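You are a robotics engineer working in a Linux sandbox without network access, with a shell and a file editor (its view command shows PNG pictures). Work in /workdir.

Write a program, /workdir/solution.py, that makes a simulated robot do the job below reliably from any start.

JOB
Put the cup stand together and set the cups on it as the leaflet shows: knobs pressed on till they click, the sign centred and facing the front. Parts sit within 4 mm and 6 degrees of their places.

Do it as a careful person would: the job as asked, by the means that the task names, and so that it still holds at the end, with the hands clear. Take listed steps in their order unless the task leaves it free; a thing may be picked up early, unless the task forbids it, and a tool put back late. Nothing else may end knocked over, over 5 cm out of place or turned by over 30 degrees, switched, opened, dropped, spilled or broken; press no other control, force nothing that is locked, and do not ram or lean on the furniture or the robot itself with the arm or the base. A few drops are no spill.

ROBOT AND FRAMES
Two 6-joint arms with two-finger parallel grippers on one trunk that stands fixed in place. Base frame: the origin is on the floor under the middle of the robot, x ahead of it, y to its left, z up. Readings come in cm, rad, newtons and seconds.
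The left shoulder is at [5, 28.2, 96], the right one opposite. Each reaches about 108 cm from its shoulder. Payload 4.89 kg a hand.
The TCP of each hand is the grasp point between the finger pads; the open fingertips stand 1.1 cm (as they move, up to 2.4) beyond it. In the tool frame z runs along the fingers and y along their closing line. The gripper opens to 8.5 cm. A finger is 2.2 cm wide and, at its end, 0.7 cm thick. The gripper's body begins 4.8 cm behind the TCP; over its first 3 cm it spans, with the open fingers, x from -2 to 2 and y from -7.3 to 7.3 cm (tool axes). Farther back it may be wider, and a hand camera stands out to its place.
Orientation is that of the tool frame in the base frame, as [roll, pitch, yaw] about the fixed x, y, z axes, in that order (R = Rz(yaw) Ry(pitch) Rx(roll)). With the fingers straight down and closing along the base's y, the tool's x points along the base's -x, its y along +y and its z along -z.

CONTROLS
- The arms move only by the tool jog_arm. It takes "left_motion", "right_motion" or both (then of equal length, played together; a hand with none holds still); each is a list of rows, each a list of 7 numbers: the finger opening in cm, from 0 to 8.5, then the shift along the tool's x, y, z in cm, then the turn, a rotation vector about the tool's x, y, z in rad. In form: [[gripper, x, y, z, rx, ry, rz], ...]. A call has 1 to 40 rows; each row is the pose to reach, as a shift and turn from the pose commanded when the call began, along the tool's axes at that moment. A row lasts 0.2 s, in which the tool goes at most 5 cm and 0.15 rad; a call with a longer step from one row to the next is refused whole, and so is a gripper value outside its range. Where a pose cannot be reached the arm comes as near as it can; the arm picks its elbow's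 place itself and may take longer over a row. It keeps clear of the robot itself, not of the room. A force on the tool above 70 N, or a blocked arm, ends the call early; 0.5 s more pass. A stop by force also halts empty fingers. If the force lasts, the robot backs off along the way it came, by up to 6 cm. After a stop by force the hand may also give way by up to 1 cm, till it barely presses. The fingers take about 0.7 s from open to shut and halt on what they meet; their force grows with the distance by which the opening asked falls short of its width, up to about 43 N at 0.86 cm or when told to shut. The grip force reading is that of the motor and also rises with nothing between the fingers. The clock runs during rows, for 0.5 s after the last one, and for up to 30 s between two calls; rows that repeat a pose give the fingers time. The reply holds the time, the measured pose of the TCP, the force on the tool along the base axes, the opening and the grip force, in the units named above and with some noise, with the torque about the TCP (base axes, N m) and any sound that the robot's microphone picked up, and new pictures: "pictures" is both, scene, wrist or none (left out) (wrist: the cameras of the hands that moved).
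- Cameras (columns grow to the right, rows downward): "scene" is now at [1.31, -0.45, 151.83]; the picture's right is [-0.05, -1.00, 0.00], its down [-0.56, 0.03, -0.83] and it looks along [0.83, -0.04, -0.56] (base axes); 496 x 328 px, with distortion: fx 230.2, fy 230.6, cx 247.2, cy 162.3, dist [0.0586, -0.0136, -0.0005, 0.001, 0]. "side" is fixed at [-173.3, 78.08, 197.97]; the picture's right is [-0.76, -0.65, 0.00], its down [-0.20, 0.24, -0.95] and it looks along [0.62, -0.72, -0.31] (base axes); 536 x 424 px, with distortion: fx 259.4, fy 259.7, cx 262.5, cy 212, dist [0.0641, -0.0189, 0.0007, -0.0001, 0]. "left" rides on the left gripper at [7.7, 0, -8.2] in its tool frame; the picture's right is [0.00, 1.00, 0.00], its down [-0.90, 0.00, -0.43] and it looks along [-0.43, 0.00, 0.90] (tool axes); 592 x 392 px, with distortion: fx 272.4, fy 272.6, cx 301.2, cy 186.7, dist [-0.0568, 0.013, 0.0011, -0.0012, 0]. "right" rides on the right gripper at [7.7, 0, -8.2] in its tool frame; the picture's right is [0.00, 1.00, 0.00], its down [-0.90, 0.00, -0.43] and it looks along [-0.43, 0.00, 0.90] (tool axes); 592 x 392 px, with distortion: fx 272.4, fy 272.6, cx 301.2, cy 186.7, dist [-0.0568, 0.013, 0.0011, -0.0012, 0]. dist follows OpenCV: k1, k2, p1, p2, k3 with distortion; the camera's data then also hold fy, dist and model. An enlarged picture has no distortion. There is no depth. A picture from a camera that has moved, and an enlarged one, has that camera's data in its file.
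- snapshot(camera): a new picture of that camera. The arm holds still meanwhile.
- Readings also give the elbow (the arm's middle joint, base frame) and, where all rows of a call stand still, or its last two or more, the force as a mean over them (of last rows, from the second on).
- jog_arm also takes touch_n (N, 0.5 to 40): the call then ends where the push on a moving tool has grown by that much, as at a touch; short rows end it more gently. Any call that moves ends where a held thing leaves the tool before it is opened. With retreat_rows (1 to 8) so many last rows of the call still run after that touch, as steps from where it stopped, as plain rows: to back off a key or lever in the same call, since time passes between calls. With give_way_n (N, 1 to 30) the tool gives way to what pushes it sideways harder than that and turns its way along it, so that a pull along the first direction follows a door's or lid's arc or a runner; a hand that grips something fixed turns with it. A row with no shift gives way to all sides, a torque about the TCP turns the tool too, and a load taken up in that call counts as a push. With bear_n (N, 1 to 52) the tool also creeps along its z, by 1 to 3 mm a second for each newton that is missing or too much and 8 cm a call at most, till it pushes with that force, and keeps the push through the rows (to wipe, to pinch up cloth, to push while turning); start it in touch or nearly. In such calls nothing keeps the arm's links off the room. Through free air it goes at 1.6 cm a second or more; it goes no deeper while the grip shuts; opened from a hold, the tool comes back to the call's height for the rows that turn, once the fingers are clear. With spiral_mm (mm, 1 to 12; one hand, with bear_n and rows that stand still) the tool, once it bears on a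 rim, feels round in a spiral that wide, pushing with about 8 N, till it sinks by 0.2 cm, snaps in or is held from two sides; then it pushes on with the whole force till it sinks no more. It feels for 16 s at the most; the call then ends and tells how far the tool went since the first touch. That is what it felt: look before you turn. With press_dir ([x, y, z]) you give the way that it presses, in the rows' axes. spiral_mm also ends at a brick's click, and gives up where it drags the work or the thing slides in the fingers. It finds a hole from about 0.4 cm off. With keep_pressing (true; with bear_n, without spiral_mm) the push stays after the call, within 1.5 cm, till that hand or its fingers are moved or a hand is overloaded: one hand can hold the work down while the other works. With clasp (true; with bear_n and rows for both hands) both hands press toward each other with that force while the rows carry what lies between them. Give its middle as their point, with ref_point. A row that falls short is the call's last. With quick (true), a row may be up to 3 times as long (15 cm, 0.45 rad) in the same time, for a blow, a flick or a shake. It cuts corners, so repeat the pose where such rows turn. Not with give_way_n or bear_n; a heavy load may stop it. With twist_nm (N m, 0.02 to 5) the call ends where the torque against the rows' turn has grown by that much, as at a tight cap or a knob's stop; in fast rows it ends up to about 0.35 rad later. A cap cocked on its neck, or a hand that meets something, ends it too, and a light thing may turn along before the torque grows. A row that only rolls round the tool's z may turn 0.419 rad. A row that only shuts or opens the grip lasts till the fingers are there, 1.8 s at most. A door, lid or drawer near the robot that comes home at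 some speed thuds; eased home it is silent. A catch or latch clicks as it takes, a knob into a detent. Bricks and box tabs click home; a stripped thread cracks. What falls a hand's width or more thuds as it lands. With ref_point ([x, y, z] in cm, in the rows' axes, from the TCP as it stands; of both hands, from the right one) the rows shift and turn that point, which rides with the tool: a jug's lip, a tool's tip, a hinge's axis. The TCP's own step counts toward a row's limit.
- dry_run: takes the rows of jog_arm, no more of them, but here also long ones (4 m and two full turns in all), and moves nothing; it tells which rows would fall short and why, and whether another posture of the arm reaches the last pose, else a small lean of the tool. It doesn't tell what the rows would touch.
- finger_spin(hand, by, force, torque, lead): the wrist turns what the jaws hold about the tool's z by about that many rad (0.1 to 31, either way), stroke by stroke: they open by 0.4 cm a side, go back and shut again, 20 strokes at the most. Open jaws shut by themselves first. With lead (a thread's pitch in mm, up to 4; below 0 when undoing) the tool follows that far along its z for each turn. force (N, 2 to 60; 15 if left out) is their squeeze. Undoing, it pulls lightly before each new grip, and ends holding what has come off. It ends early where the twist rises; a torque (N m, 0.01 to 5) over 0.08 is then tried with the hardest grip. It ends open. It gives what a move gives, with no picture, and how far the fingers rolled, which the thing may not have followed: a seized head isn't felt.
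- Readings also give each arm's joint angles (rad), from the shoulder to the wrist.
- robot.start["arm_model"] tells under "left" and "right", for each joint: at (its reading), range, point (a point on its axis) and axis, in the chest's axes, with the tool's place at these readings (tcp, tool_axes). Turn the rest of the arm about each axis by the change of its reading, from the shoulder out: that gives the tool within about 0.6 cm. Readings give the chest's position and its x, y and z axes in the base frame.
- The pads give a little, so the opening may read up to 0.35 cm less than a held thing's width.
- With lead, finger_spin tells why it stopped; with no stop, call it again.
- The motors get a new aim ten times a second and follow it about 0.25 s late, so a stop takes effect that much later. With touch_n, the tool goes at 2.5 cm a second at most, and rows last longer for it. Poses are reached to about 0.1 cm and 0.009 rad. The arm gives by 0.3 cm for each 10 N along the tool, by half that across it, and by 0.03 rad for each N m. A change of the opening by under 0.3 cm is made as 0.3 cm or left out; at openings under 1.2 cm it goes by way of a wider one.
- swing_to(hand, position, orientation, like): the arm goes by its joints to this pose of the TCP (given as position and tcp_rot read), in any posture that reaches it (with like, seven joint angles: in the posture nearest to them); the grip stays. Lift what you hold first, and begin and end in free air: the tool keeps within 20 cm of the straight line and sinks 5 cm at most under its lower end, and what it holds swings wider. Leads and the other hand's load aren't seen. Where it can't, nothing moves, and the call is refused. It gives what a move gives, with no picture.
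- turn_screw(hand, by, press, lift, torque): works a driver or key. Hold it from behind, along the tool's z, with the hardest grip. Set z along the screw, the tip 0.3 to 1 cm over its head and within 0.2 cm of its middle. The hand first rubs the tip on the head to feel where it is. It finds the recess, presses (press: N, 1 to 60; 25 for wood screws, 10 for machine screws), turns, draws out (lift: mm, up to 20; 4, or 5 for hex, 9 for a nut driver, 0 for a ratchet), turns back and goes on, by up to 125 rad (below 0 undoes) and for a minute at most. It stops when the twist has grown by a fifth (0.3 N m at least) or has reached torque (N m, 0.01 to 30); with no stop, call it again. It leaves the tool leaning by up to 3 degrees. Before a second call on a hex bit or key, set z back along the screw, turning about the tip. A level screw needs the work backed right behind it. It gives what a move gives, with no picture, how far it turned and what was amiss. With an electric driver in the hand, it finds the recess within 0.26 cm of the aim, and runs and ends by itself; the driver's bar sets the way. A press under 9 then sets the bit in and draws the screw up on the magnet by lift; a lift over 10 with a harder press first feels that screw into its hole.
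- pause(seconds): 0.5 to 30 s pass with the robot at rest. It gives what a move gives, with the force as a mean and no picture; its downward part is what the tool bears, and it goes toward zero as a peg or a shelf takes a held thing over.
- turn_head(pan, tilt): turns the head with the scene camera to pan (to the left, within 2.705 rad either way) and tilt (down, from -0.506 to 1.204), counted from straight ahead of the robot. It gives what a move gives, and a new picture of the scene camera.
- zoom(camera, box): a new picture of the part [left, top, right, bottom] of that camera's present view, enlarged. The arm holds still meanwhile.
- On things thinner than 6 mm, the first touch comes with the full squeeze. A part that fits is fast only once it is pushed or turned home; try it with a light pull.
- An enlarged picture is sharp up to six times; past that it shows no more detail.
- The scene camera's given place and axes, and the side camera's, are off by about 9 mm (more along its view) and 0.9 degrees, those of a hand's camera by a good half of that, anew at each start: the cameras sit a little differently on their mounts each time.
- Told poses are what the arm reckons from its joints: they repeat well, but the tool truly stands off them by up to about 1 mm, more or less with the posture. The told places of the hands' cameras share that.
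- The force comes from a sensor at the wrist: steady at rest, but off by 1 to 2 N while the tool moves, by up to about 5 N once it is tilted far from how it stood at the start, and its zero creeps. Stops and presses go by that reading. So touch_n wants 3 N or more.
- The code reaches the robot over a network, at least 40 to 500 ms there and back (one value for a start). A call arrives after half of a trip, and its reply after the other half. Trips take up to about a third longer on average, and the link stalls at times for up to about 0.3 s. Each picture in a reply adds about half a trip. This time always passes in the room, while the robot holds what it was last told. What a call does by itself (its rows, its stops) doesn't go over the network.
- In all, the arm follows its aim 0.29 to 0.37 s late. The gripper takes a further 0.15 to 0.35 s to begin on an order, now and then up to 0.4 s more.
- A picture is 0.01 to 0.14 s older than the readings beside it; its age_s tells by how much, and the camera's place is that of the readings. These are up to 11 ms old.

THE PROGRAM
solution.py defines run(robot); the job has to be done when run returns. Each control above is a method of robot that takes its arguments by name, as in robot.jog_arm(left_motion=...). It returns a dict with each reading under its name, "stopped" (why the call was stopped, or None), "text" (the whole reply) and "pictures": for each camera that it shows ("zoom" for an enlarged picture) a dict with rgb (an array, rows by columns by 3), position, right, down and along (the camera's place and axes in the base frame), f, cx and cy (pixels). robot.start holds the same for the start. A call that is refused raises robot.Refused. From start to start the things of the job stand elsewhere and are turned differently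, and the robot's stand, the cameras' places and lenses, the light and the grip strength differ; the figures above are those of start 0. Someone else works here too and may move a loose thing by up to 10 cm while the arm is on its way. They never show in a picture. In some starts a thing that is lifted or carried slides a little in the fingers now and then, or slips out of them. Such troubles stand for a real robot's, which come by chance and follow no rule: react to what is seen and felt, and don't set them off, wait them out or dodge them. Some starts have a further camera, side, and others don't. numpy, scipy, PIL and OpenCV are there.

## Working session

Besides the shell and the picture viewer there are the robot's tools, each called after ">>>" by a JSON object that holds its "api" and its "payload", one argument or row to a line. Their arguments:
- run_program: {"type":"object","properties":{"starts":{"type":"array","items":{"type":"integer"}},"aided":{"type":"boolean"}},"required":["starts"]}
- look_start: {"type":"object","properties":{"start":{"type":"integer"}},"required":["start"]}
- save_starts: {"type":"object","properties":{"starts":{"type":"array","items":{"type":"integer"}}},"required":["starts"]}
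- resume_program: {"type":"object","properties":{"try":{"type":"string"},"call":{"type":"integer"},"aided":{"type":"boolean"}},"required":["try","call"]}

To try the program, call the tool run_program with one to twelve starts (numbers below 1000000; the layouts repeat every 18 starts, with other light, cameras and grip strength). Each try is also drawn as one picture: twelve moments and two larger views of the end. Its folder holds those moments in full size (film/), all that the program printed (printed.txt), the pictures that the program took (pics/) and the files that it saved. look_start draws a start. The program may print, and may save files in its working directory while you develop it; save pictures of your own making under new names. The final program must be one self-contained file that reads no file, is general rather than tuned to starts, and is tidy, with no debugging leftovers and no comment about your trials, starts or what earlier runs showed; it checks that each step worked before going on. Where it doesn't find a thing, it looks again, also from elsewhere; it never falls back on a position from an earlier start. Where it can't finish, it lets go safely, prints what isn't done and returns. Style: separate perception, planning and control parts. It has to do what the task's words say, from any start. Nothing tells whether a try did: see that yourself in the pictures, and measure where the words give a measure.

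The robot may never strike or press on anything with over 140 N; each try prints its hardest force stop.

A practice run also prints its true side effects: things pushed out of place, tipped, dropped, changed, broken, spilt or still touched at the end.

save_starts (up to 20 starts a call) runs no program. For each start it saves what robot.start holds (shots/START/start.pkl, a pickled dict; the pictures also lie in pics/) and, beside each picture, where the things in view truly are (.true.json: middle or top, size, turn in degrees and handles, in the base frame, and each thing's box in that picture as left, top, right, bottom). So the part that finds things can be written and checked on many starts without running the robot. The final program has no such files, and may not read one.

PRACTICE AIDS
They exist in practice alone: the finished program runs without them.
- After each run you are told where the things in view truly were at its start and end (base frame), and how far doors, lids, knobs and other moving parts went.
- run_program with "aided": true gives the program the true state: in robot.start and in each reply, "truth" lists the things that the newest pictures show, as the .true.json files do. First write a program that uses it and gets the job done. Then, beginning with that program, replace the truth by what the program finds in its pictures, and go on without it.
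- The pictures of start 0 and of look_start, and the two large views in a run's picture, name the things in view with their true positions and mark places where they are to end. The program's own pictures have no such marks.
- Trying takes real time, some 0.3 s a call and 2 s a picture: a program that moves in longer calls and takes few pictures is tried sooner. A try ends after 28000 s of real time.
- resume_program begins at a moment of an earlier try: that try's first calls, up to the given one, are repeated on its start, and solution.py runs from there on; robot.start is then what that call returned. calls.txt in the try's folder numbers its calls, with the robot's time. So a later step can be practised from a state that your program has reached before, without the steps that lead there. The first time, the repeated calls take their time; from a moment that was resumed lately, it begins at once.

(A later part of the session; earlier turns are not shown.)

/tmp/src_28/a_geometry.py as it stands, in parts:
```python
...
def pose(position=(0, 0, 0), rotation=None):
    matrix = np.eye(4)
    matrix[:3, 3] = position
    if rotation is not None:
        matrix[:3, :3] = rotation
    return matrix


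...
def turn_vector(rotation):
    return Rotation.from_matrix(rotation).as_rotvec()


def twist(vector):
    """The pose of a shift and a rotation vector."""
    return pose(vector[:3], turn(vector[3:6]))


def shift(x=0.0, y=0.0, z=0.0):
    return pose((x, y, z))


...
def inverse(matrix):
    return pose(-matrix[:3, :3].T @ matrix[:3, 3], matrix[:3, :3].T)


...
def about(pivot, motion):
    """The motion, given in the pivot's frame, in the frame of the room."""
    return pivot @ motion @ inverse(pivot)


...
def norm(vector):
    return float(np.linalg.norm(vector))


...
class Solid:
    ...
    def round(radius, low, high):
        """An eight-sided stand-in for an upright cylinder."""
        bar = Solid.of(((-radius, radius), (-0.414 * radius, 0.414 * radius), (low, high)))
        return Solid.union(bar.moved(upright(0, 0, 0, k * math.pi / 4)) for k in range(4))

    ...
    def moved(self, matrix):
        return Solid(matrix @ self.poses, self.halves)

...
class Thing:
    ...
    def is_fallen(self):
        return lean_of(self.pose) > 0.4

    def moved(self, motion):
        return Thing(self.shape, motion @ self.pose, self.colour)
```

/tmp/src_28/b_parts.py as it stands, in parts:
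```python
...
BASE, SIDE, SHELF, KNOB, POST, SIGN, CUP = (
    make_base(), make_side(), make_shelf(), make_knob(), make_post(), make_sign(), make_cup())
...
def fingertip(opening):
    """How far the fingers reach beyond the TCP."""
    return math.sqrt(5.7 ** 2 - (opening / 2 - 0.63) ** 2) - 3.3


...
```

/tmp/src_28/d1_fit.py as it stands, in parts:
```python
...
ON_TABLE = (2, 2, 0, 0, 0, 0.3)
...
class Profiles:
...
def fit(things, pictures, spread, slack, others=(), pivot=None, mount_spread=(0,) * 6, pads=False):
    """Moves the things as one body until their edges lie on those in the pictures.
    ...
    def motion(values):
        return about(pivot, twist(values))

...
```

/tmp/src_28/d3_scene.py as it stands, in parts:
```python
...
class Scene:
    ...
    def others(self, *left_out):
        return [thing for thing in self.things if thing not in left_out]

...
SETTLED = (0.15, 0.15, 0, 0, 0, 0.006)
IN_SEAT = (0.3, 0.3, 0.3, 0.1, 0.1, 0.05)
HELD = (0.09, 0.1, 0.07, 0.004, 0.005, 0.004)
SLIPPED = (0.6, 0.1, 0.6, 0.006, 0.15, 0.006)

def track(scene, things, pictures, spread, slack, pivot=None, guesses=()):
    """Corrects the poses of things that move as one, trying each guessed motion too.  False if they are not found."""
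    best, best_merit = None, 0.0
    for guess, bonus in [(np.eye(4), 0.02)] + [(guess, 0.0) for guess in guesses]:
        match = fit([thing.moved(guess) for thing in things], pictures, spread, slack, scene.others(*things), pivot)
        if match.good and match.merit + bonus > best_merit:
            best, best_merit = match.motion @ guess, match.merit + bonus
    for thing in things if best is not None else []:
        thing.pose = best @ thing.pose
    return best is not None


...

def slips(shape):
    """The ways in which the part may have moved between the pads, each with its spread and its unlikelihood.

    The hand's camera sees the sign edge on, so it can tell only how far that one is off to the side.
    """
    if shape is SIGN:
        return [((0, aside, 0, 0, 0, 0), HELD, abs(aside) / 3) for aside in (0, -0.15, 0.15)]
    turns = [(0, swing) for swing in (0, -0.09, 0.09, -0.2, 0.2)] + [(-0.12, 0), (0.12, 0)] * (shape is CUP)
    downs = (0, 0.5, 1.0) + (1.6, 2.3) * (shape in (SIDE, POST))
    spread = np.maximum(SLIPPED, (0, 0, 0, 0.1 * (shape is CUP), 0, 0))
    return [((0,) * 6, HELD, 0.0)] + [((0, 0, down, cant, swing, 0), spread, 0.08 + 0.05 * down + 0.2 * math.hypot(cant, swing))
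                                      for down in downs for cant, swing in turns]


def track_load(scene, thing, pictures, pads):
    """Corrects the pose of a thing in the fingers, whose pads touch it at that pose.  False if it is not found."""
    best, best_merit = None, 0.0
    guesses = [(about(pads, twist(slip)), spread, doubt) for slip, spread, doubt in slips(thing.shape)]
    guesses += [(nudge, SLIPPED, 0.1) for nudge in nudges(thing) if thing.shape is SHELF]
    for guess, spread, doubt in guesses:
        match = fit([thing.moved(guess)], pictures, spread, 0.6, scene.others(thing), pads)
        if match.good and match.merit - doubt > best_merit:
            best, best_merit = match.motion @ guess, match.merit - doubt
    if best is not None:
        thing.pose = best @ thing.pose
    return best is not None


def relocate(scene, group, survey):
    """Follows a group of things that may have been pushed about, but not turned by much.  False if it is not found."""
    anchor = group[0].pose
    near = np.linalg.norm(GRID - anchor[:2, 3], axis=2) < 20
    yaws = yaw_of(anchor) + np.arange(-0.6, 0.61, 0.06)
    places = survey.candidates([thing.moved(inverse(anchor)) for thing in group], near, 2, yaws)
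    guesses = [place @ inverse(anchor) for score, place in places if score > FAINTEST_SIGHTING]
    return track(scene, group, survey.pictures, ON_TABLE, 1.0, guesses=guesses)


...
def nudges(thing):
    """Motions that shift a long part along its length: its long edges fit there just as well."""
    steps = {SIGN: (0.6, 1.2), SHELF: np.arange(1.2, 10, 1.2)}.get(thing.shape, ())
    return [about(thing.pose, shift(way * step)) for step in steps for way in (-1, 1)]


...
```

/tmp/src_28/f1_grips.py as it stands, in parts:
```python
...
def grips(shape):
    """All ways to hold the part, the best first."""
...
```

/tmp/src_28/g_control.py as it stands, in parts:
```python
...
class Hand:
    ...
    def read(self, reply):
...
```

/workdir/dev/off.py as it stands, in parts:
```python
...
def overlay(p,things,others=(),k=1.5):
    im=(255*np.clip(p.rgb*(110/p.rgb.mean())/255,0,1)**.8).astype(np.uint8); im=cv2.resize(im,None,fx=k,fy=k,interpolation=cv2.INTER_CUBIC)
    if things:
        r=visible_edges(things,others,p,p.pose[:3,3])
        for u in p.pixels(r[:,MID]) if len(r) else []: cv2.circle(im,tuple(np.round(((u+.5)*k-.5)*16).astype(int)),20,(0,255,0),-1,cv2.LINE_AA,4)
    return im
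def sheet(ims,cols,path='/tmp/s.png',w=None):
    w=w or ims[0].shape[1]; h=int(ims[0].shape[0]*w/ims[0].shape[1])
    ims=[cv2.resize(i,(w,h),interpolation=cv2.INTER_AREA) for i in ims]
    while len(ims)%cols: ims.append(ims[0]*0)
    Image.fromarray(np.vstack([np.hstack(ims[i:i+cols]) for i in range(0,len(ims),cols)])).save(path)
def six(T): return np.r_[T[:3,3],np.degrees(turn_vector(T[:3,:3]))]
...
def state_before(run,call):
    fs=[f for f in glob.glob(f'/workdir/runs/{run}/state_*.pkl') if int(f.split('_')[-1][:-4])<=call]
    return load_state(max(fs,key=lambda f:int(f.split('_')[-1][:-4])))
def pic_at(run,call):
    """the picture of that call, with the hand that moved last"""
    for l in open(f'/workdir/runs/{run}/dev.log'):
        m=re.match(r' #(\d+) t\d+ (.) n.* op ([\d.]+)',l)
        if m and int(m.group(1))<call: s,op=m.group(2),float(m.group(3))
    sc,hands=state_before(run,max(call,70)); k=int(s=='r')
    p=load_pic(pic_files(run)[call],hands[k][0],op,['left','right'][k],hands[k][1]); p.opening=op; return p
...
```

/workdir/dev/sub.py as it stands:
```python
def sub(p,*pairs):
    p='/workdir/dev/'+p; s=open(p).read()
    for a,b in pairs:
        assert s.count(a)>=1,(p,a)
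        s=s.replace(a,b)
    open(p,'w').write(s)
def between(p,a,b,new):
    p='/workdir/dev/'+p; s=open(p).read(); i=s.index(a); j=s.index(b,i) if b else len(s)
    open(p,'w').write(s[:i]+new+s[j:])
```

```bash
cd /workdir/dev && cat src/f1_grips.py
```

```text
# ---- Grips ----

TILTS = np.arange(-5, 6) * 0.15
FALLEN_TILTS = (0, 0.3, -0.3, 0.6, 0.8, 0.95, -0.6)
TIP_CLEARANCE = 0.25
PACKED_DEPTH = {SIDE: 1.0, POST: 2.0, SIGN: 1.2}
HOVER = 1.3
PECK = 0.14


@dataclass(eq=False)
class Grip:
    """The tool's pose in a part's frame, the width between the pads there and its leeway, and how awkward it is."""
    pose: np.ndarray
    width: float
    opening: float
    cost: float
    leeway: float = 0.2


def pinches(shape):
    """Where an upright part is taken: the point, the tool's yaw, the width, how far the pads go past, a cost."""
    across, along = (math.pi / 2, -math.pi / 2), (0, math.pi)
    if shape is SIDE:
        points = [((0, 4, 8.5), 0), ((0, 4, 9.1), 0.2), ((0, -1.5, 5.2), 1.5)]
        return [(point, yaw, 1.6, 1.8, cost + 3 * (yaw < 0)) for point, cost in points for yaw in across]
    if shape is SHELF:
        return [((x, 0, 0), yaw, 5.6, 0.9, 0.3 * abs(x + 2 * math.cos(yaw)) + 0.05 * x * x)
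                for x in (0, -2, 2, -4.5, 4.5, -8, 8, -11, 11) for yaw in along]
    if shape is POST:
        return [((0, 0, z), yaw, 1.6, 1.8, 0.3 * (z - 16) + (yaw in along)) for z in (16.5, 17.5) for yaw in across + along]
    if shape is SIGN:
        return [((x, 0, 3.6), yaw, 0.5, 1.8, 0.25 * abs(x)) for x in range(-6, 7, 2) for yaw in along]
    if shape is KNOB:
        return [((0, 0, 0), 0, 1.8, 0.9, 0)]
    return [((0, 0, 2.9), 0, 5.0, 1.3, 0)]


def fallen_pinches(shape):
    """Where a part that has fallen over is taken: the point in its own frame, the width there and the tool's yaw."""
    return {
        SIDE: [((0, 6, 9.0), 6.0, 0), ((0, 6, 8.2), 6.0, 0)],
        SHELF: [((x, 0, 1.2), 5.6, 0) for x in (0, -4.5, 4.5, -8, 8, -11, 11)],
        KNOB: [((0, 0, 1.75), 1.8, 0), ((0, 0, 0.25), 1.8, 0), ((0, 0, 1.0), 2.0, QUARTER)],
        POST: [((0, 0, z), 1.6, 0) for z in (10, 7, 13, 4, 15.5, 1.5, 17.5)],
        SIGN: [((x, 0, 2.75), 5.5, 0) for x in (0, -3, 3, -6, 6, -9, 9)],
        CUP: [((0, 0, 2.9), 5.0, 0), ((0, 0, 1.7), 4.6, 0)],
    }[shape]


def lying(shape):
    """The ways of lying in which the part has grips of its own."""
    return [rest for rest in FALLEN[shape] if shape is SHELF or rest[2, 2] > -0.9]


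@functools.cache
def grips(shape):
    """All ways to hold the part, the best first."""
    options = [(np.eye(4), *pinch, tilt) for pinch in pinches(shape) for tilt in TILTS]
    for rest, (point, width, yaw), back, tilt in itertools.product(lying(shape), fallen_pinches(shape), (0, math.pi), FALLEN_TILTS):
        options.append((rest, apply(rest, point), yaw + back, width, 1.1, 6 + 0.2 * norm(apply(rest, point)[:2]), tilt))
    found = []
    for rest, (x, y, z), yaw, width, past, cost, tilt in options:
        clearance = min(TIP_CLEARANCE, 0.3 * apply(rest, shape.corners)[:, 2].max())
        z = max(z, clearance + past * math.cos(tilt) + 1.1 * abs(math.sin(tilt)))
        place = inverse(rest) @ hand_pose((x, y, z), yaw, tilt) @ shift(z=past - fingertip(width))
        if gripper(width + 0.8).moved(place).gap(shape.solid) > 0.25:
            found.append(Grip(place, width, width + 1.7, cost + 4 * abs(tilt - 0.02) + 6 * tilt ** 2))
    return sorted(found, key=lambda grip: grip.cost)


def rough_grips(knob):
    """Grips from all sides, and off its middle too, that serve only to get a knob out of a tight corner."""
    foot = np.append(knob.middle()[:2], knob.corners()[:, 2].min())
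    for aside, yaw, tilt in itertools.product((0, -0.7, 0.7), np.arange(36) * math.pi / 18, np.arange(-7, 8) * 0.15):
        height = TIP_CLEARANCE + 1.1 * (math.cos(tilt) + abs(math.sin(tilt)))
        place = upright(*foot, yaw) @ hand_pose((aside, 0, height), 0, tilt) @ shift(z=1.1 - fingertip(1.8))
        askew = abs(math.sin(2 * (yaw - math.atan2(knob.pose[1, 2], knob.pose[0, 2])))) * knob.is_fallen()
        yield Grip(inverse(knob.pose) @ place, 1.8, 3.0 + 0.3 * askew, 3 * abs(aside) + 4 * tilt ** 2 + 2 * askew, 1.0)


def rim_grips():
    """Grips for sliding the base: one finger in a groove, the other outside."""
    return [Grip(hand_pose((x, y, 1.5 + fingertip(2.7)), yaw), 2.7, 3.5, 0.1 * abs(y))
            for x in (-12.16, 12.16) for y in (-8, -4, 0) for yaw in (math.pi / 2, -math.pi / 2)]


def spins(shape):
    """The turns about the upright axis that leave the part looking the same."""
    return np.array([upright(0, 0, 0, 2 * math.pi * k / shape.symmetry) for k in range(shape.symmetry)])


def strain(arm, poses, rise):
    """How hard it is for the arm to take these poses and to rise from them; infinite where it cannot."""
    slack = np.minimum(arm.slack(poses), arm.slack(shift(z=rise) @ poses))
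    tilt = np.arccos(np.clip(-poses[..., 2, 2], -1, 1))
    cost = 0.6 * np.maximum(5 - slack, 0) + 0.4 * np.abs(arm.roll(poses)) + 20 * np.maximum(tilt - 0.8, 0)
    return np.where((slack < SLACK) | (tilt > 1.3), np.inf, cost)


def tightness(arm, place, body, obstacles, rise):
    """How tight it is for the hand at this pose and on its way up; infinite where it would touch."""
    if arm.clearance(place, body, obstacles) < 0.12:
        return math.inf
    gap = min(arm.clearance(shift(z=z) @ place, body, obstacles) for z in (1.0, rise))
    return math.inf if gap < 0.3 else 5 * max(1.1 - gap, 0)


def blindness(place, grip, obstacles, rise):
    """The cost of the hand's camera not seeing the foot of a part that it holds so high over that place."""
    foot, eye = place[:3, 3] + rise * UP, (place @ grip.pose @ CAMERA)[:3, 3] + rise * UP
    return 3.0 * obstacles.hides(eye, (foot + unit((eye - foot) * (1, 1, 0)))[None])[0]


def best_spin(arm, place, shape, grip, obstacles, rise, budget=math.inf):
    """The easiest of the part's like poses at this place for the grip, and its cost."""
    poses = place @ spins(shape)
    strains = strain(arm, poses @ grip.pose, rise)
    body = gripper(grip.opening) + fingers(grip.width)
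    best = None, math.inf
    for k in np.argsort(strains):
        if strains[k] >= min(budget, best[1]):
            break
        cost = strains[k] + tightness(arm, poses[k] @ grip.pose, body, obstacles, rise)
        cost += blindness(poses[k], grip, obstacles, rise)
        best = (poses[k], cost) if cost < best[1] else best
    return best


def pecks(home):
    """Spots round a pose of the tool at which to feel for a hollow.  A held part is least certain along the pads."""
    closing = unit(home[:3, 1] * (1, 1, 0))
    steps = sorted((x * x + 2 * y * y, x, y) for x in range(-3, 4) for y in range(-2, 3))
    return [tuple(PECK * (x * np.cross(closing, UP) + y * closing)[:2]) for rank, x, y in steps if rank < 12]


# ---- Transfers ----


@dataclass(eq=False)
class Transfer:
    """A way to take a part and to set it down or to pass it onward, with the part's poses at both ends."""
    hand: object
    thing: Thing
    grip: Grip
    start: np.ndarray
    goal: np.ndarray
    cost: float
    onward: "Transfer" = None


def socket_depth(thing):
    """How deep the part may stand in whatever it is taken from."""
    return PACKED_DEPTH.get(thing.shape, 1.4)


def lift_out(thing):
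    return socket_depth(thing) + 1.6


def taking_cost(scene, hands, thing, place):
    """How hard it would be to take the thing from that place."""
    obstacles, best = scene.obstacles(thing), math.inf
    for grip, hand in itertools.product(grips(thing.shape), hands):
        cost = best_spin(hand.arm, place, thing.shape, grip, obstacles, lift_out(thing), best - grip.cost)[1]
        best = min(best, grip.cost + cost)
    return best


def plan_transfer(scene, hands, things, goal, depth, barred=()):
    """The easiest way, of those not barred, to bring one of the things to the goal, where it goes in so deep; or None."""
    best = None
    for thing in things:
        obstacles = scene.obstacles(thing)
        for grip, hand in itertools.product(grips(thing.shape), hands):
            if (hand, thing, grip) in barred:
                continue
            budget = (best.cost if best else math.inf) - grip.cost
            end, setting = best_spin(hand.arm, goal, thing.shape, grip, obstacles, depth + HOVER, budget)
            if setting < budget:
                start, taking = best_spin(hand.arm, thing.pose, thing.shape, grip, obstacles, lift_out(thing),
                                          budget - setting)
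                if taking + setting < budget:
                    best = Transfer(hand, thing, grip, start, end, grip.cost + taking + setting)
    return best


def carrying_cost(scene, transfer, depth):
    """How much would be at stake on the way, should the part slip; infinite if there is no free way."""
    thing, grip, hold = transfer.thing, transfer.grip, inverse(transfer.grip.pose)
    start, goal = shift(z=lift_out(thing)) @ transfer.start @ grip.pose, shift(z=depth + HOVER) @ transfer.goal @ grip.pose
    body = gripper(grip.width) + thing.shape.solid.moved(hold)
    route = transfer.hand.arm.route(start, goal, body, scene.obstacles(thing), 2, scene.hazard)
    return math.inf if route is None else 0.8 * scene.hazard((np.array(route) @ hold)[:, :3, 3]).sum()


def plan_carrying(scene, hands, things, seat):
    """The easiest transfer of one of the things to the seat for which there is also a free way; or None."""
    barred = []
    while len(barred) < 10:
        transfer = plan_transfer(scene, hands, things, scene.place_of(seat), seat.depth, barred)
        if not transfer or carrying_cost(scene, transfer, seat.depth) < math.inf:
            return transfer
        barred.append((transfer.hand, transfer.thing, transfer.grip))


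def meeting_place(scene, giving, onward):
    """A pose in the air at which both hands can hold the part, each coming aslant from its own side; or None."""
    a, b = giving.grip.pose, onward.grip.pose
    across, down = unit(a[:3, 2] - b[:3, 2]), unit(a[:3, 2] + b[:3, 2])
    frame = pose((a[:3, 3] + b[:3, 3]) / 2, np.array([np.cross(across, down), across, down]).T)
    facing = hand_pose((0, 0, 0), math.pi * (giving.hand.arm.outward > 0)) @ inverse(frame)
    places = np.array([pose((x, y, scene.height + z), turn((0, -lean, 0))) @ facing for x, y, z, lean
                       in itertools.product((72, 78), range(-20, 21, 10), range(14, 42, 4), (0, 0.3, 0.6))])
    costs = 0.2 * places[:, 2, 3] + sum(strain(way.hand.arm, places @ way.grip.pose, 3.0) for way in (giving, onward))
    obstacles = scene.obstacles(giving.thing)
    for k in np.argsort(costs)[:np.isfinite(costs).sum()]:
        giver, taker = (way.hand.arm.solid(places[k] @ way.grip.pose, gripper(way.grip.opening)) for way in (giving, onward))
        if giver.gap(taker) > 2 and (giver + taker + giving.thing.shape.solid.moved(places[k])).gap(obstacles) > 4:
            return places[k]


def plan_handover(scene, hands, thing, seat):
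    """A transfer in which one hand passes the thing to the other, which can bring it to the seat; or None."""
    def ways(hand, place, rise):
        found = [(grip, *best_spin(hand.arm, place, thing.shape, grip, obstacles, rise)) for grip in grips(thing.shape)]
        return [Transfer(hand, thing, grip, place, place, grip.cost + cost) for grip, place, cost in found if cost < math.inf]

    obstacles, pairs = scene.obstacles(thing), []
    for giver, taker in itertools.permutations(hands):
        pairs += itertools.product(ways(giver, thing.pose, lift_out(thing)), ways(taker, scene.place_of(seat), seat.depth + HOVER))
    for giving, onward in sorted(pairs, key=lambda pair: pair[0].cost + pair[1].cost):
        a, b = giving.grip, onward.grip
        if -0.25 < a.pose[:3, 2] @ b.pose[:3, 2] < 0.6 and gripper(a.opening).moved(a.pose).gap(gripper(b.opening).moved(b.pose)) > 2:
            place = meeting_place(scene, giving, onward)
            if place is not None:
                return Transfer(giving.hand, thing, a, giving.start, place, giving.cost + onward.cost, onward)


def plan_seat(scene, hands, seat, things):
    """The transfer that fills the seat and leaves the best parts for the other seats of its kind; or None."""
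    def plan(then, thing, seat):
        transfer = plan_carrying(then, hands, [thing], seat)
        return transfer or (plan_handover(then, hands, thing, seat) if thing.is_fallen() else None)

    if seat.shape.symmetry > 2:
        return plan_carrying(scene, hands, [thing for thing in things if not thing.is_fallen()], seat)
    seats = [other for other in scene.empty_seats() if other.shape is seat.shape][:len(things)]
    scenes = [scene] + [scene.foreseen(scene.base.pose, other) for other in seats[1:]]
    options = [[plan(then, thing, other) for thing in things] for other, then in zip(seats, scenes)]
    orders = [order for order in itertools.permutations(range(len(things))) if options[0][order[0]]]
    if orders:
        order = min(orders, key=lambda order: sum(row[k].cost if row[k] else 30 for row, k in zip(options, order)))
        return options[0][order[0]]


def free_spots(scene, thing, near, keep_out=Solid.of(), margin=2.8):
    """Spots on the table with room for the thing and, if possible, for a margin; the handiest near a point first."""
    area, inset = scene.open_area(thing) & scene.bare & ~covered(keep_out), scene.inset(GRID)
    crowd = ~scene.bare | covered(keep_out + Solid.union(other.solid() for other in scene.others(thing)))
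    room = cv2.distanceTransform((~crowd | (inset < 1)).astype(np.uint8), cv2.DIST_L2, 3) * CELL
    radius = min(np.linalg.norm(thing.shape.corners[:, :2], axis=1).max(), 4.5)
    cost = (0.3 * np.linalg.norm(GRID - near, axis=2) + 5 * np.maximum(radius + margin - room, 0)
            + np.maximum(GRID[..., 0] - 82, 0) + 2 * np.maximum(radius + margin + 2.2 - inset, 0) + 0.6 * np.maximum(10 - inset, 0))
    cost[~area | (room < radius + 1.5) | (inset < radius + 2.0)] = np.inf
    while np.isfinite(cost.min()):
        spot = GRID[np.unravel_index(cost.argmin(), cost.shape)]
        yield np.append(spot, scene.height)
        cost[np.linalg.norm(GRID - spot, axis=2) < 3] = np.inf


def resting_poses(scene, thing, spot):
    """The poses in which the thing has room at the spot: upright where it stands so by itself, else lying."""
    rests = [resting(thing.shape)] * (thing.shape not in (POST, SIGN))
    if not rests or thing.is_fallen():
        rests += lying(thing.shape)
    others = Solid.union(other.solid() for other in scene.others(thing) if other.corners()[:, 2].max() > spot[2] + 0.3)
    for rest in rests:
        for yaw in yaws_of(Thing(thing.shape, rest), math.pi / 6):
            there = Thing(thing.shape, upright(*spot, yaw) @ rest, thing.colour)
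            if (there.solid().gap(others) > 1.0 and scene.inset(there.corners()).min() > 1.0
                    and scene.bare[covered(there.solid())].all()):
                yield there


def plan_parking(scene, hands, thing, keep_out, later):
    """A transfer that sets the thing down outside of the solid, where it is handy in the later scene; or None."""
    best, best_cost = None, math.inf
    for rank, spot in enumerate(itertools.islice(free_spots(scene, thing, thing.pose[:2, 3], keep_out), 40)):
        for there in resting_poses(scene, thing, spot):
            cost = 0.3 * rank + 10 * lean_of(there.pose)
            cost += taking_cost(later, hands, thing, there.pose) if cost < best_cost else math.inf
            transfer = cost < best_cost and plan_transfer(scene, hands, [thing], there.pose, 0)
            if transfer and cost + transfer.cost < best_cost:
                cost += transfer.cost + carrying_cost(scene, transfer, 0)
                best, best_cost = (transfer, cost) if cost < best_cost else (best, best_cost)
    return best


def plan_stopover(scene, hands, thing, seat):
    """A transfer of the thing to a spot from which it can go to the seat, or at least be stood up; or None."""
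    if taking_cost(scene, hands, thing, thing.pose) == math.inf:
        return None
    near = (thing.pose[:2, 3] + scene.place_of(seat)[:2, 3]) / 2 - (12, 0)
    spots = itertools.islice(free_spots(scene, thing, near, margin=2.8 + 2 * thing.is_fallen()), 30)
    best, best_cost = None, math.inf
    for rank, spot in enumerate(itertools.chain([apply(scene.base.pose, (0, 0, 2))] * (thing.shape is SIDE), spots)):
        if best and rank > 5:
            break
        for there in resting_poses(scene, thing, spot):
            transfer = plan_transfer(scene, hands, [thing], there.pose, 0)
            if transfer and rank + transfer.cost < best_cost:
                there.pose = transfer.goal
                then = scene.with_only(*scene.others(thing), there)
                if thing.shape.symmetry > 2 and there.is_fallen():
                    onward, detour = plan_transfer(then, hands, [there], upright(*spot), 0), 15
                else:
                    onward, detour = plan_seat(then, hands, seat, [there]), 0
                if onward and rank + transfer.cost + onward.cost + detour < best_cost:
                    best, best_cost = transfer, rank + transfer.cost + onward.cost + detour
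    return best


def plan_snatch(scene, hands, thing):
    """A transfer that merely takes the thing from where it is, to be laid down elsewhere; or None."""
    obstacles, best = scene.obstacles(thing), None
    for grip, hand in itertools.product(rough_grips(thing) if thing.shape is KNOB else grips(thing.shape), hands):
        place = thing.pose @ grip.pose
        cost = grip.cost + strain(hand.arm, place, lift_out(thing))
        if cost < (best.cost if best else math.inf):
            cost += tightness(hand.arm, place, gripper(grip.opening), obstacles, lift_out(thing))
            if cost < (best.cost if best else math.inf):
                best = Transfer(hand, thing, grip, thing.pose, thing.pose, cost)
    return best


def plan_laying(scene, hand):
    """A pose from which the hand can lower its load, as it is, onto a roomy spot; the present one if there is none."""
    thing, obstacles = hand.load, scene.obstacles(hand.load)
    foot = np.append(thing.middle()[:2], thing.corners()[:, 2].min())
    for spot in itertools.islice(free_spots(scene, thing, foot[:2], margin=6.0), 30):
        place = shift(*spot + 3 * UP - foot) @ hand.pose
        if np.isfinite(strain(hand.arm, place, -3.0)) and hand.arm.clearance(place, hand.body(), obstacles) > 2:
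            return place
    return hand.pose


# ---- Where to build ----

SPARE_REACH = 2.0


def building_strain(scene, hands, places):
    """For each place of the base, how hard the parts that cannot be held aslant are to put on."""
    total = np.zeros(len(places))
    for shape in (SIDE, SHELF, POST, SIGN):
        seats = [seat for seat in scene.seats if seat.shape is shape and not seat.part]
        costs = np.full((len(seats), len(seats), len(places)), 60.0)
        for row, thing in zip(costs, scene.loose(seats[0]) if seats else []):
            obstacles = scene.obstacles(*scene.loose(seats[0]))
            for grip, hand in itertools.product(grips(shape), hands):
                taking = best_spin(hand.arm, thing.pose, shape, grip, obstacles, lift_out(thing))[1]
                for k, seat in enumerate(seats if taking < math.inf else []):
                    poses = places[:, None] @ (seat.pose @ spins(shape) @ grip.pose)
                    row[k] = np.minimum(row[k], grip.cost + taking + strain(hand.arm, poses, seat.depth + HOVER).min(1))
        total += np.min([costs[range(len(seats)), order].sum(0) for order in itertools.permutations(range(len(seats)))], 0)
    return total


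def swept(base, goal):
    """The room that the base passes through as it slides straight to the goal."""
    return Solid.union(BASE.solid.moved(place) for place in slide(base.pose, goal, 3.0))


def slide(start, goal, step):
    """Upright poses from one to the other, both included."""
    spin = wrap(yaw_of(goal) - yaw_of(start))
    count = max(1, math.ceil((apart(start, goal) + 20 * abs(spin)) / step))
    return [upright(*start[:3, 3] + share * (goal[:3, 3] - start[:3, 3]), yaw_of(start) + share * spin)
            for share in np.linspace(0, 1, count + 1)]


def in_the_way(scene, goal):
    """The knobs that the base would push on its way or crowd at the goal."""
    path, end = swept(scene.base, goal), BASE.solid.moved(goal)
    return [thing for thing in scene.others(*scene.stand())
            if thing.shape is KNOB and (thing.solid().gap(path) < 0.8 or thing.solid().gap(end) < 1.2)]


def plan_site(scene, hands):
    """The place for the base, well in from the edge, at which the stand is easiest to build, counting the trouble of sliding it there."""
    here = scene.base.pose
    offsets = np.array(list(itertools.product(np.arange(-22, 1, 1.0), np.arange(-12, 13, 1.5), (-0.24, -0.12, 0, 0.12, 0.24))))
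    places = np.array([upright(here[0, 3] + x, here[1, 3] + y, here[2, 3], yaw_of(here) + yaw) for x, y, yaw in offsets])
    ways = np.hypot(offsets[:, 0], offsets[:, 1]) + 15 * np.abs(offsets[:, 2])
    insets = np.array([scene.inset(apply(place, BASE.corners)).min() for place in places])
    costs = building_strain(scene, hands, shift(SPARE_REACH) @ places) + 0.15 * ways + 2 * (ways > 0)
    costs += 0.15 * np.maximum(10 - insets, 0) ** 2
    fixed = Solid.union(thing.solid() for thing in scene.others(*scene.stand())
                        if thing.shape is not KNOB or taking_cost(scene, hands, thing, thing.pose) == math.inf)
    racks, shelves = (Solid.union(thing.solid() for thing in scene.things if thing.shape is shape) for shape in (RACK, SHELF))
    if scene.leaflet:
        fixed += LEAFLET_FOOT.solid.moved(scene.leaflet.pose)
    least = min(1.0, scene.base.solid().gap(fixed) - 0.1)
    best, best_cost = here, math.inf
    for k in np.argsort(costs):
        if costs[k] >= best_cost:
            break
        if insets[k] > 1.5 and swept(scene.base, places[k]).gap(fixed) >= least:
            body = BASE.solid.moved(places[k])
            cost = (costs[k] + 2 * len(in_the_way(scene, places[k])) + 4 * max(3.0 - body.gap(racks), 0)
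                    + 8 * max(3.0 - body.gap(shelves), 0) + 3 * max(2.5 - body.gap(fixed), 0))
            if cost < best_cost:
                best, best_cost = places[k], cost
    return best


def plan_slide(scene, hands, goal):
    """The easiest way to slide the base to the goal; or None."""
    obstacles, best = scene.obstacles(scene.base), None
    places = np.array(slide(scene.base.pose, goal, 3.0))
    for grip, hand in itertools.product(rim_grips(), hands):
        cost = grip.cost + strain(hand.arm, places @ grip.pose, 4.0).max()
        cost += max(tightness(hand.arm, place @ grip.pose, gripper(grip.opening), obstacles, 4.0) for place in places)
        if cost < (best.cost if best else math.inf):
            best = Transfer(hand, scene.base, grip, scene.base.pose, goal, cost)
    return best
```

```bash
cd /workdir/dev && python - <<'EOF'
exec(open('sub.py').read())
between('src/d3_scene.py','def track(scene','def slips(shape)','''def move_by_best(scene, things, pictures, trials, slack, pivot=None):
    """Fits things that move as one from each trial's motion and spread, and keeps the best fit less its doubt, if any."""
    best, best_merit = None, 0.0
    for guess, spread, doubt in trials:
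        match = fit([thing.moved(guess) for thing in things], pictures, spread, slack, scene.others(*things), pivot)
        if match.good and match.merit - doubt > best_merit:
            best, best_merit = match.motion @ guess, match.merit - doubt
    for thing in things if best is not None else []:
        thing.pose = best @ thing.pose
    return best is not None


def track(scene, things, pictures, spread, slack, pivot=None, guesses=()):
    """Corrects the poses of things that move as one, trying each guessed motion too.  False if they are not found."""
    trials = [(np.eye(4), spread, 0.0)] + [(guess, spread, 0.02) for guess in guesses]
    return move_by_best(scene, things, pictures, trials, slack, pivot)


def find_again(scene, thing, picture):
    """Corrects a thing's pose from just above it.  Seen so, edge on, the sign's ends are too faint to go by."""
    before = thing.pose
    trials = [(np.eye(4), ON_TABLE, 0.0)] + [(np.eye(4), UNMOVED, 0.0)] * (thing.shape in (SIDE, POST))
    trials += [(nudge, ON_TABLE, 0.02) for nudge in nudges(thing) if thing.shape is SHELF]
    found = move_by_best(scene, [thing], [picture], trials, 0.8)
    if thing.shape is SIGN and not thing.is_fallen():
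        thing.pose = thing.pose @ shift((inverse(thing.pose) @ before)[0, 3])
    return found


''')
between('src/d3_scene.py','def track_load(','def relocate(','''def track_load(scene, thing, pictures, pads):
    """Corrects the pose of a thing in the fingers, whose pads touch it at that pose.  False if it is not found."""
    trials = [(about(pads, twist(slip)), spread, doubt) for slip, spread, doubt in slips(thing.shape)]
    trials += [(nudge, SLIPPED, 0.1) for nudge in nudges(thing) if thing.shape is SHELF]
    return move_by_best(scene, [thing], pictures, trials, 0.6, pads)


''')
sub('src/d3_scene.py',("IN_SEAT = (0.3","UNMOVED = (0.3, 0.3, 0, 0, 0, 0.03)\nIN_SEAT = (0.3"))
EOF
cat > /tmp/b.py <<'EOF'
exec(open('/workdir/dev/off.py').read())
run='028_start212'; call=397
sc,_=state_before(run,call); p=pic_at(run,call)
L=open(f'/workdir/runs/{run}/dev.log').read().split('\n')
print([l for l in L if l.startswith('BRING post')][:2])
m=re.match(r'BRING (.*?) (left|right) cost \S+ grip \[(.*?)\] tilt (\S+)',[l for l in L if l.startswith('BRING post')][0])
pos=np.array(m.group(3).split(),float)
posts=[t for t in sc.things if t.shape is POST]
th=min(posts,key=lambda t:norm(t.pose[:2,3]-p.tool[:2,3]))
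gs=[g for g in grips(POST) if norm(g.pose[:3,3]-pos)<.02 and abs(math.acos(min(1,-g.pose[2,2]))-float(m.group(4)))<.01]
g=min(gs,key=lambda g:norm(turn_vector((inverse(th.pose)@p.tool@inverse(g.pose))[:3,:3])))
th.pose=p.tool@inverse(g.pose); P=th.pose
pads=p.tool@shift(z=fingertip(1.6)-.6); ims=[]
for down in (0,.5,1,1.6,2.3,2.6,3.0,3.4):
    G=about(pads,shift(z=down)); m=fit([th.moved(G)],[p],SLIPPED,.6,sc.others(th),pads)
    print(down,six(inverse(pads)@m.motion@G@pads),round(m.support,3),round(m.weakest,3),round(m.merit,3),m.seen)
    if down in(.5,2.3,2.6,3.0): ims.append(overlay(p,[th.moved(m.motion@G)],sc.others(th),1.2))
sheet(ims,2)
EOF
python /tmp/b.py
```

```text
['BRING post left cost 7.4 grip [-0.   -0.26 18.04] tilt 0.45 post [-10.    9.7   0.4]', 'BRING post left cost 4.9 grip [-0.   -0.18 17.07] tilt 0.30 post [-10.    9.7   0.4]']
0 [ 0.14 -0.02  0.15  0.17  0.66 -0.09] 0.864 0.511 0.794 54.39999999999999
0.5 [ 0.34 -0.02  0.46  0.2   0.1  -0.1 ] 0.942 0.899 0.933 56.39999999999999
1 [ 0.32 -0.03  0.88  0.11  2.16 -0.06] 0.958 0.93 0.952 54.39999999999999
1.6 [ 0.5  -0.03  1.19  0.12  1.85 -0.07] 0.979 0.964 0.976 52.39999999999999
2.3 [ 0.71 -0.03  1.69  0.08  2.38 -0.04] 0.941 0.817 0.916 52.39999999999999
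2.6 [ 0.96 -0.03  1.88  0.17  0.82 -0.08] 0.938 0.875 0.925 54.39999999999999
3.0 [ 0.82 -0.04  2.25  0.03  3.78 -0.01] 0.933 0.784 0.904 51.39999999999999
3.4 [ 0.8  -0.04  2.71  0.03  5.65 -0.01] 0.894 0.867 0.889 49.39999999999999
```

View /tmp/s.png

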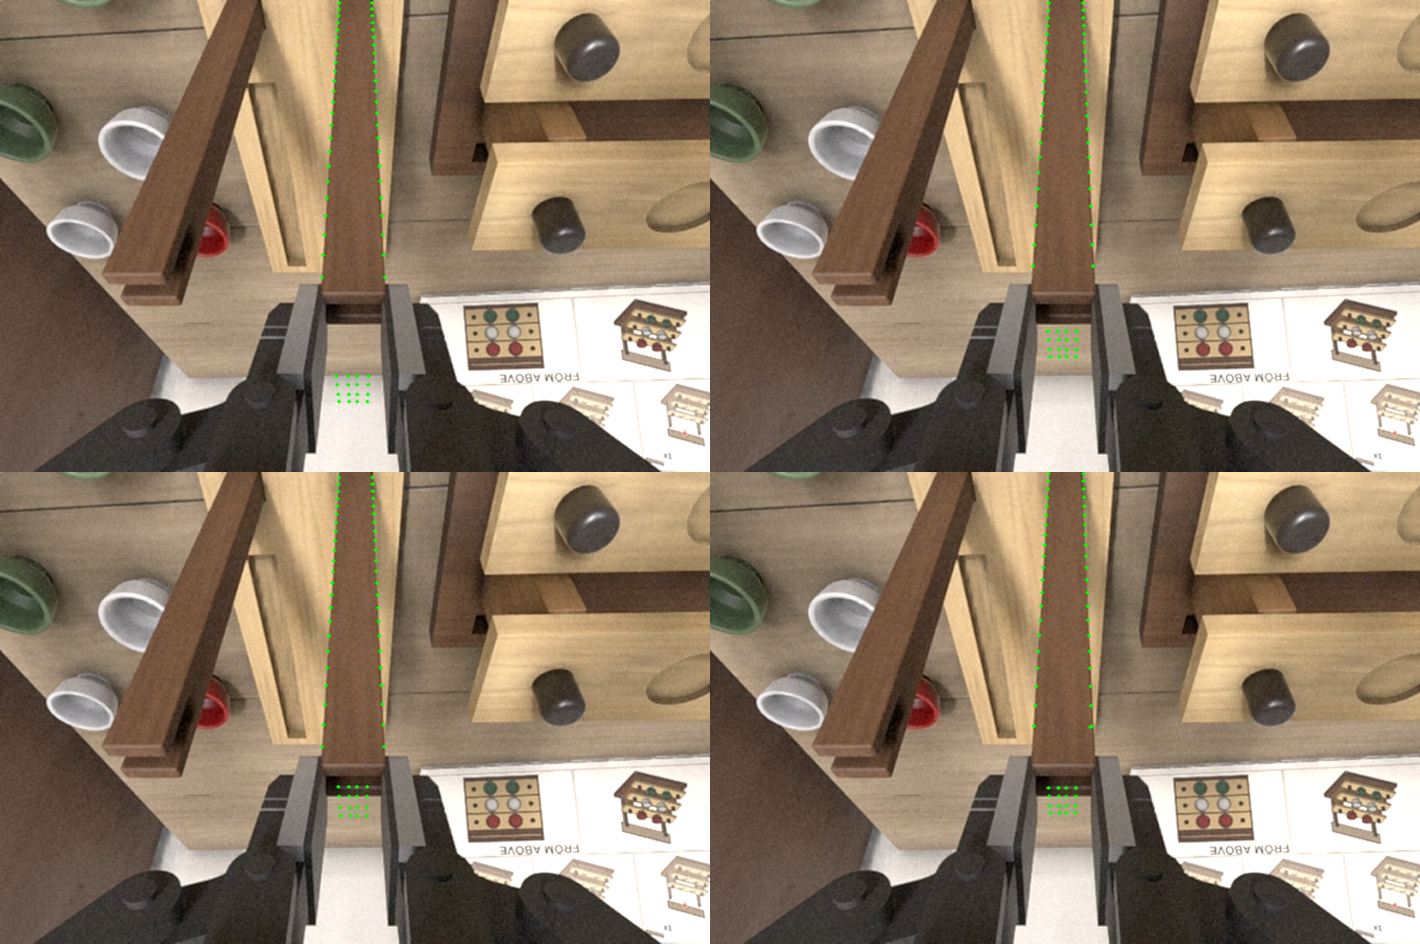

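```bash
cd /workdir/dev && sed -i 's/G=about(pads,shift(z=down))/G=shift(z=-down)/; s/(0,.5,1,1.6,2.3,2.6,3.0,3.4)/(0,.5,1,1.6,2.0,2.3,2.6,3.0,3.4)/; s/if down in(.5,2.3,2.6,3.0)/if down in(1.6,2.0,2.3,2.6)/' /tmp/b.py && python /tmp/b.py; grep -n "def stress_ends" -A12 src/a_geometry.py
```

```text
['BRING post left cost 7.4 grip [-0.   -0.26 18.04] tilt 0.45 post [-10.    9.7   0.4]', 'BRING post left cost 4.9 grip [-0.   -0.18 17.07] tilt 0.30 post [-10.    9.7   0.4]']
0 [ 0.14 -0.02  0.15  0.17  0.66 -0.09] 0.864 0.511 0.794 54.39999999999999
0.5 [ 0.42 -0.02  0.66  0.18  0.39 -0.1 ] 0.922 0.78 0.893 56.39999999999999
1 [ 0.5  -0.02  0.88  0.18  0.63 -0.09] 0.926 0.89 0.919 54.39999999999999
1.6 [ 0.72 -0.03  1.5   0.14  1.52 -0.08] 0.931 0.845 0.914 54.39999999999999
2.0 [ 0.99 -0.02  1.82  0.19  0.34 -0.1 ] 0.941 0.878 0.928 56.39999999999999
2.3 [ 1.1  -0.03  2.12  0.17  0.78 -0.09] 0.922 0.798 0.898 54.39999999999999
2.6 [ 1.23 -0.03  2.37  0.17  0.76 -0.09] 0.965 0.935 0.959 56.39999999999999
3.0 [ 1.23 -0.03  2.38  0.17  0.84 -0.09] 0.965 0.935 0.959 56.39999999999999
3.4 [ 1.52 -0.03  2.93  0.17  0.63 -0.09] 0.866 0.541 0.801 57.0
215:def stress_ends(rows, axis):
216-    """Splits the samples across a long part in three, as they alone tell where it is lengthwise."""
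217-    across = rows[:, EXTENT][:, axis] == 0
218-    thirds = np.repeat(rows[across], 3, 0)
219-    thirds[:, MID] += np.tile((-0.8, 0, 0.8), across.sum())[:, None] * thirds[:, EXTENT]
220-    thirds[:, EXTENT] /= 2
221-    return np.vstack([rows[~across], thirds])
222-
223-
224-def hollow_edges(x, y, z, weight=1.0, step=0.8):
225-    """The rim of a dark rectangular hollow in an upward face."""
226-    corners = np.array([(x[0], y[0], z), (x[1], y[0], z), (x[1], y[1], z), (x[0], y[1], z)], float)
227-    return np.vstack([edge(a, b, UP, UP, np.cross(b - a, UP), 1, weight, step)
```

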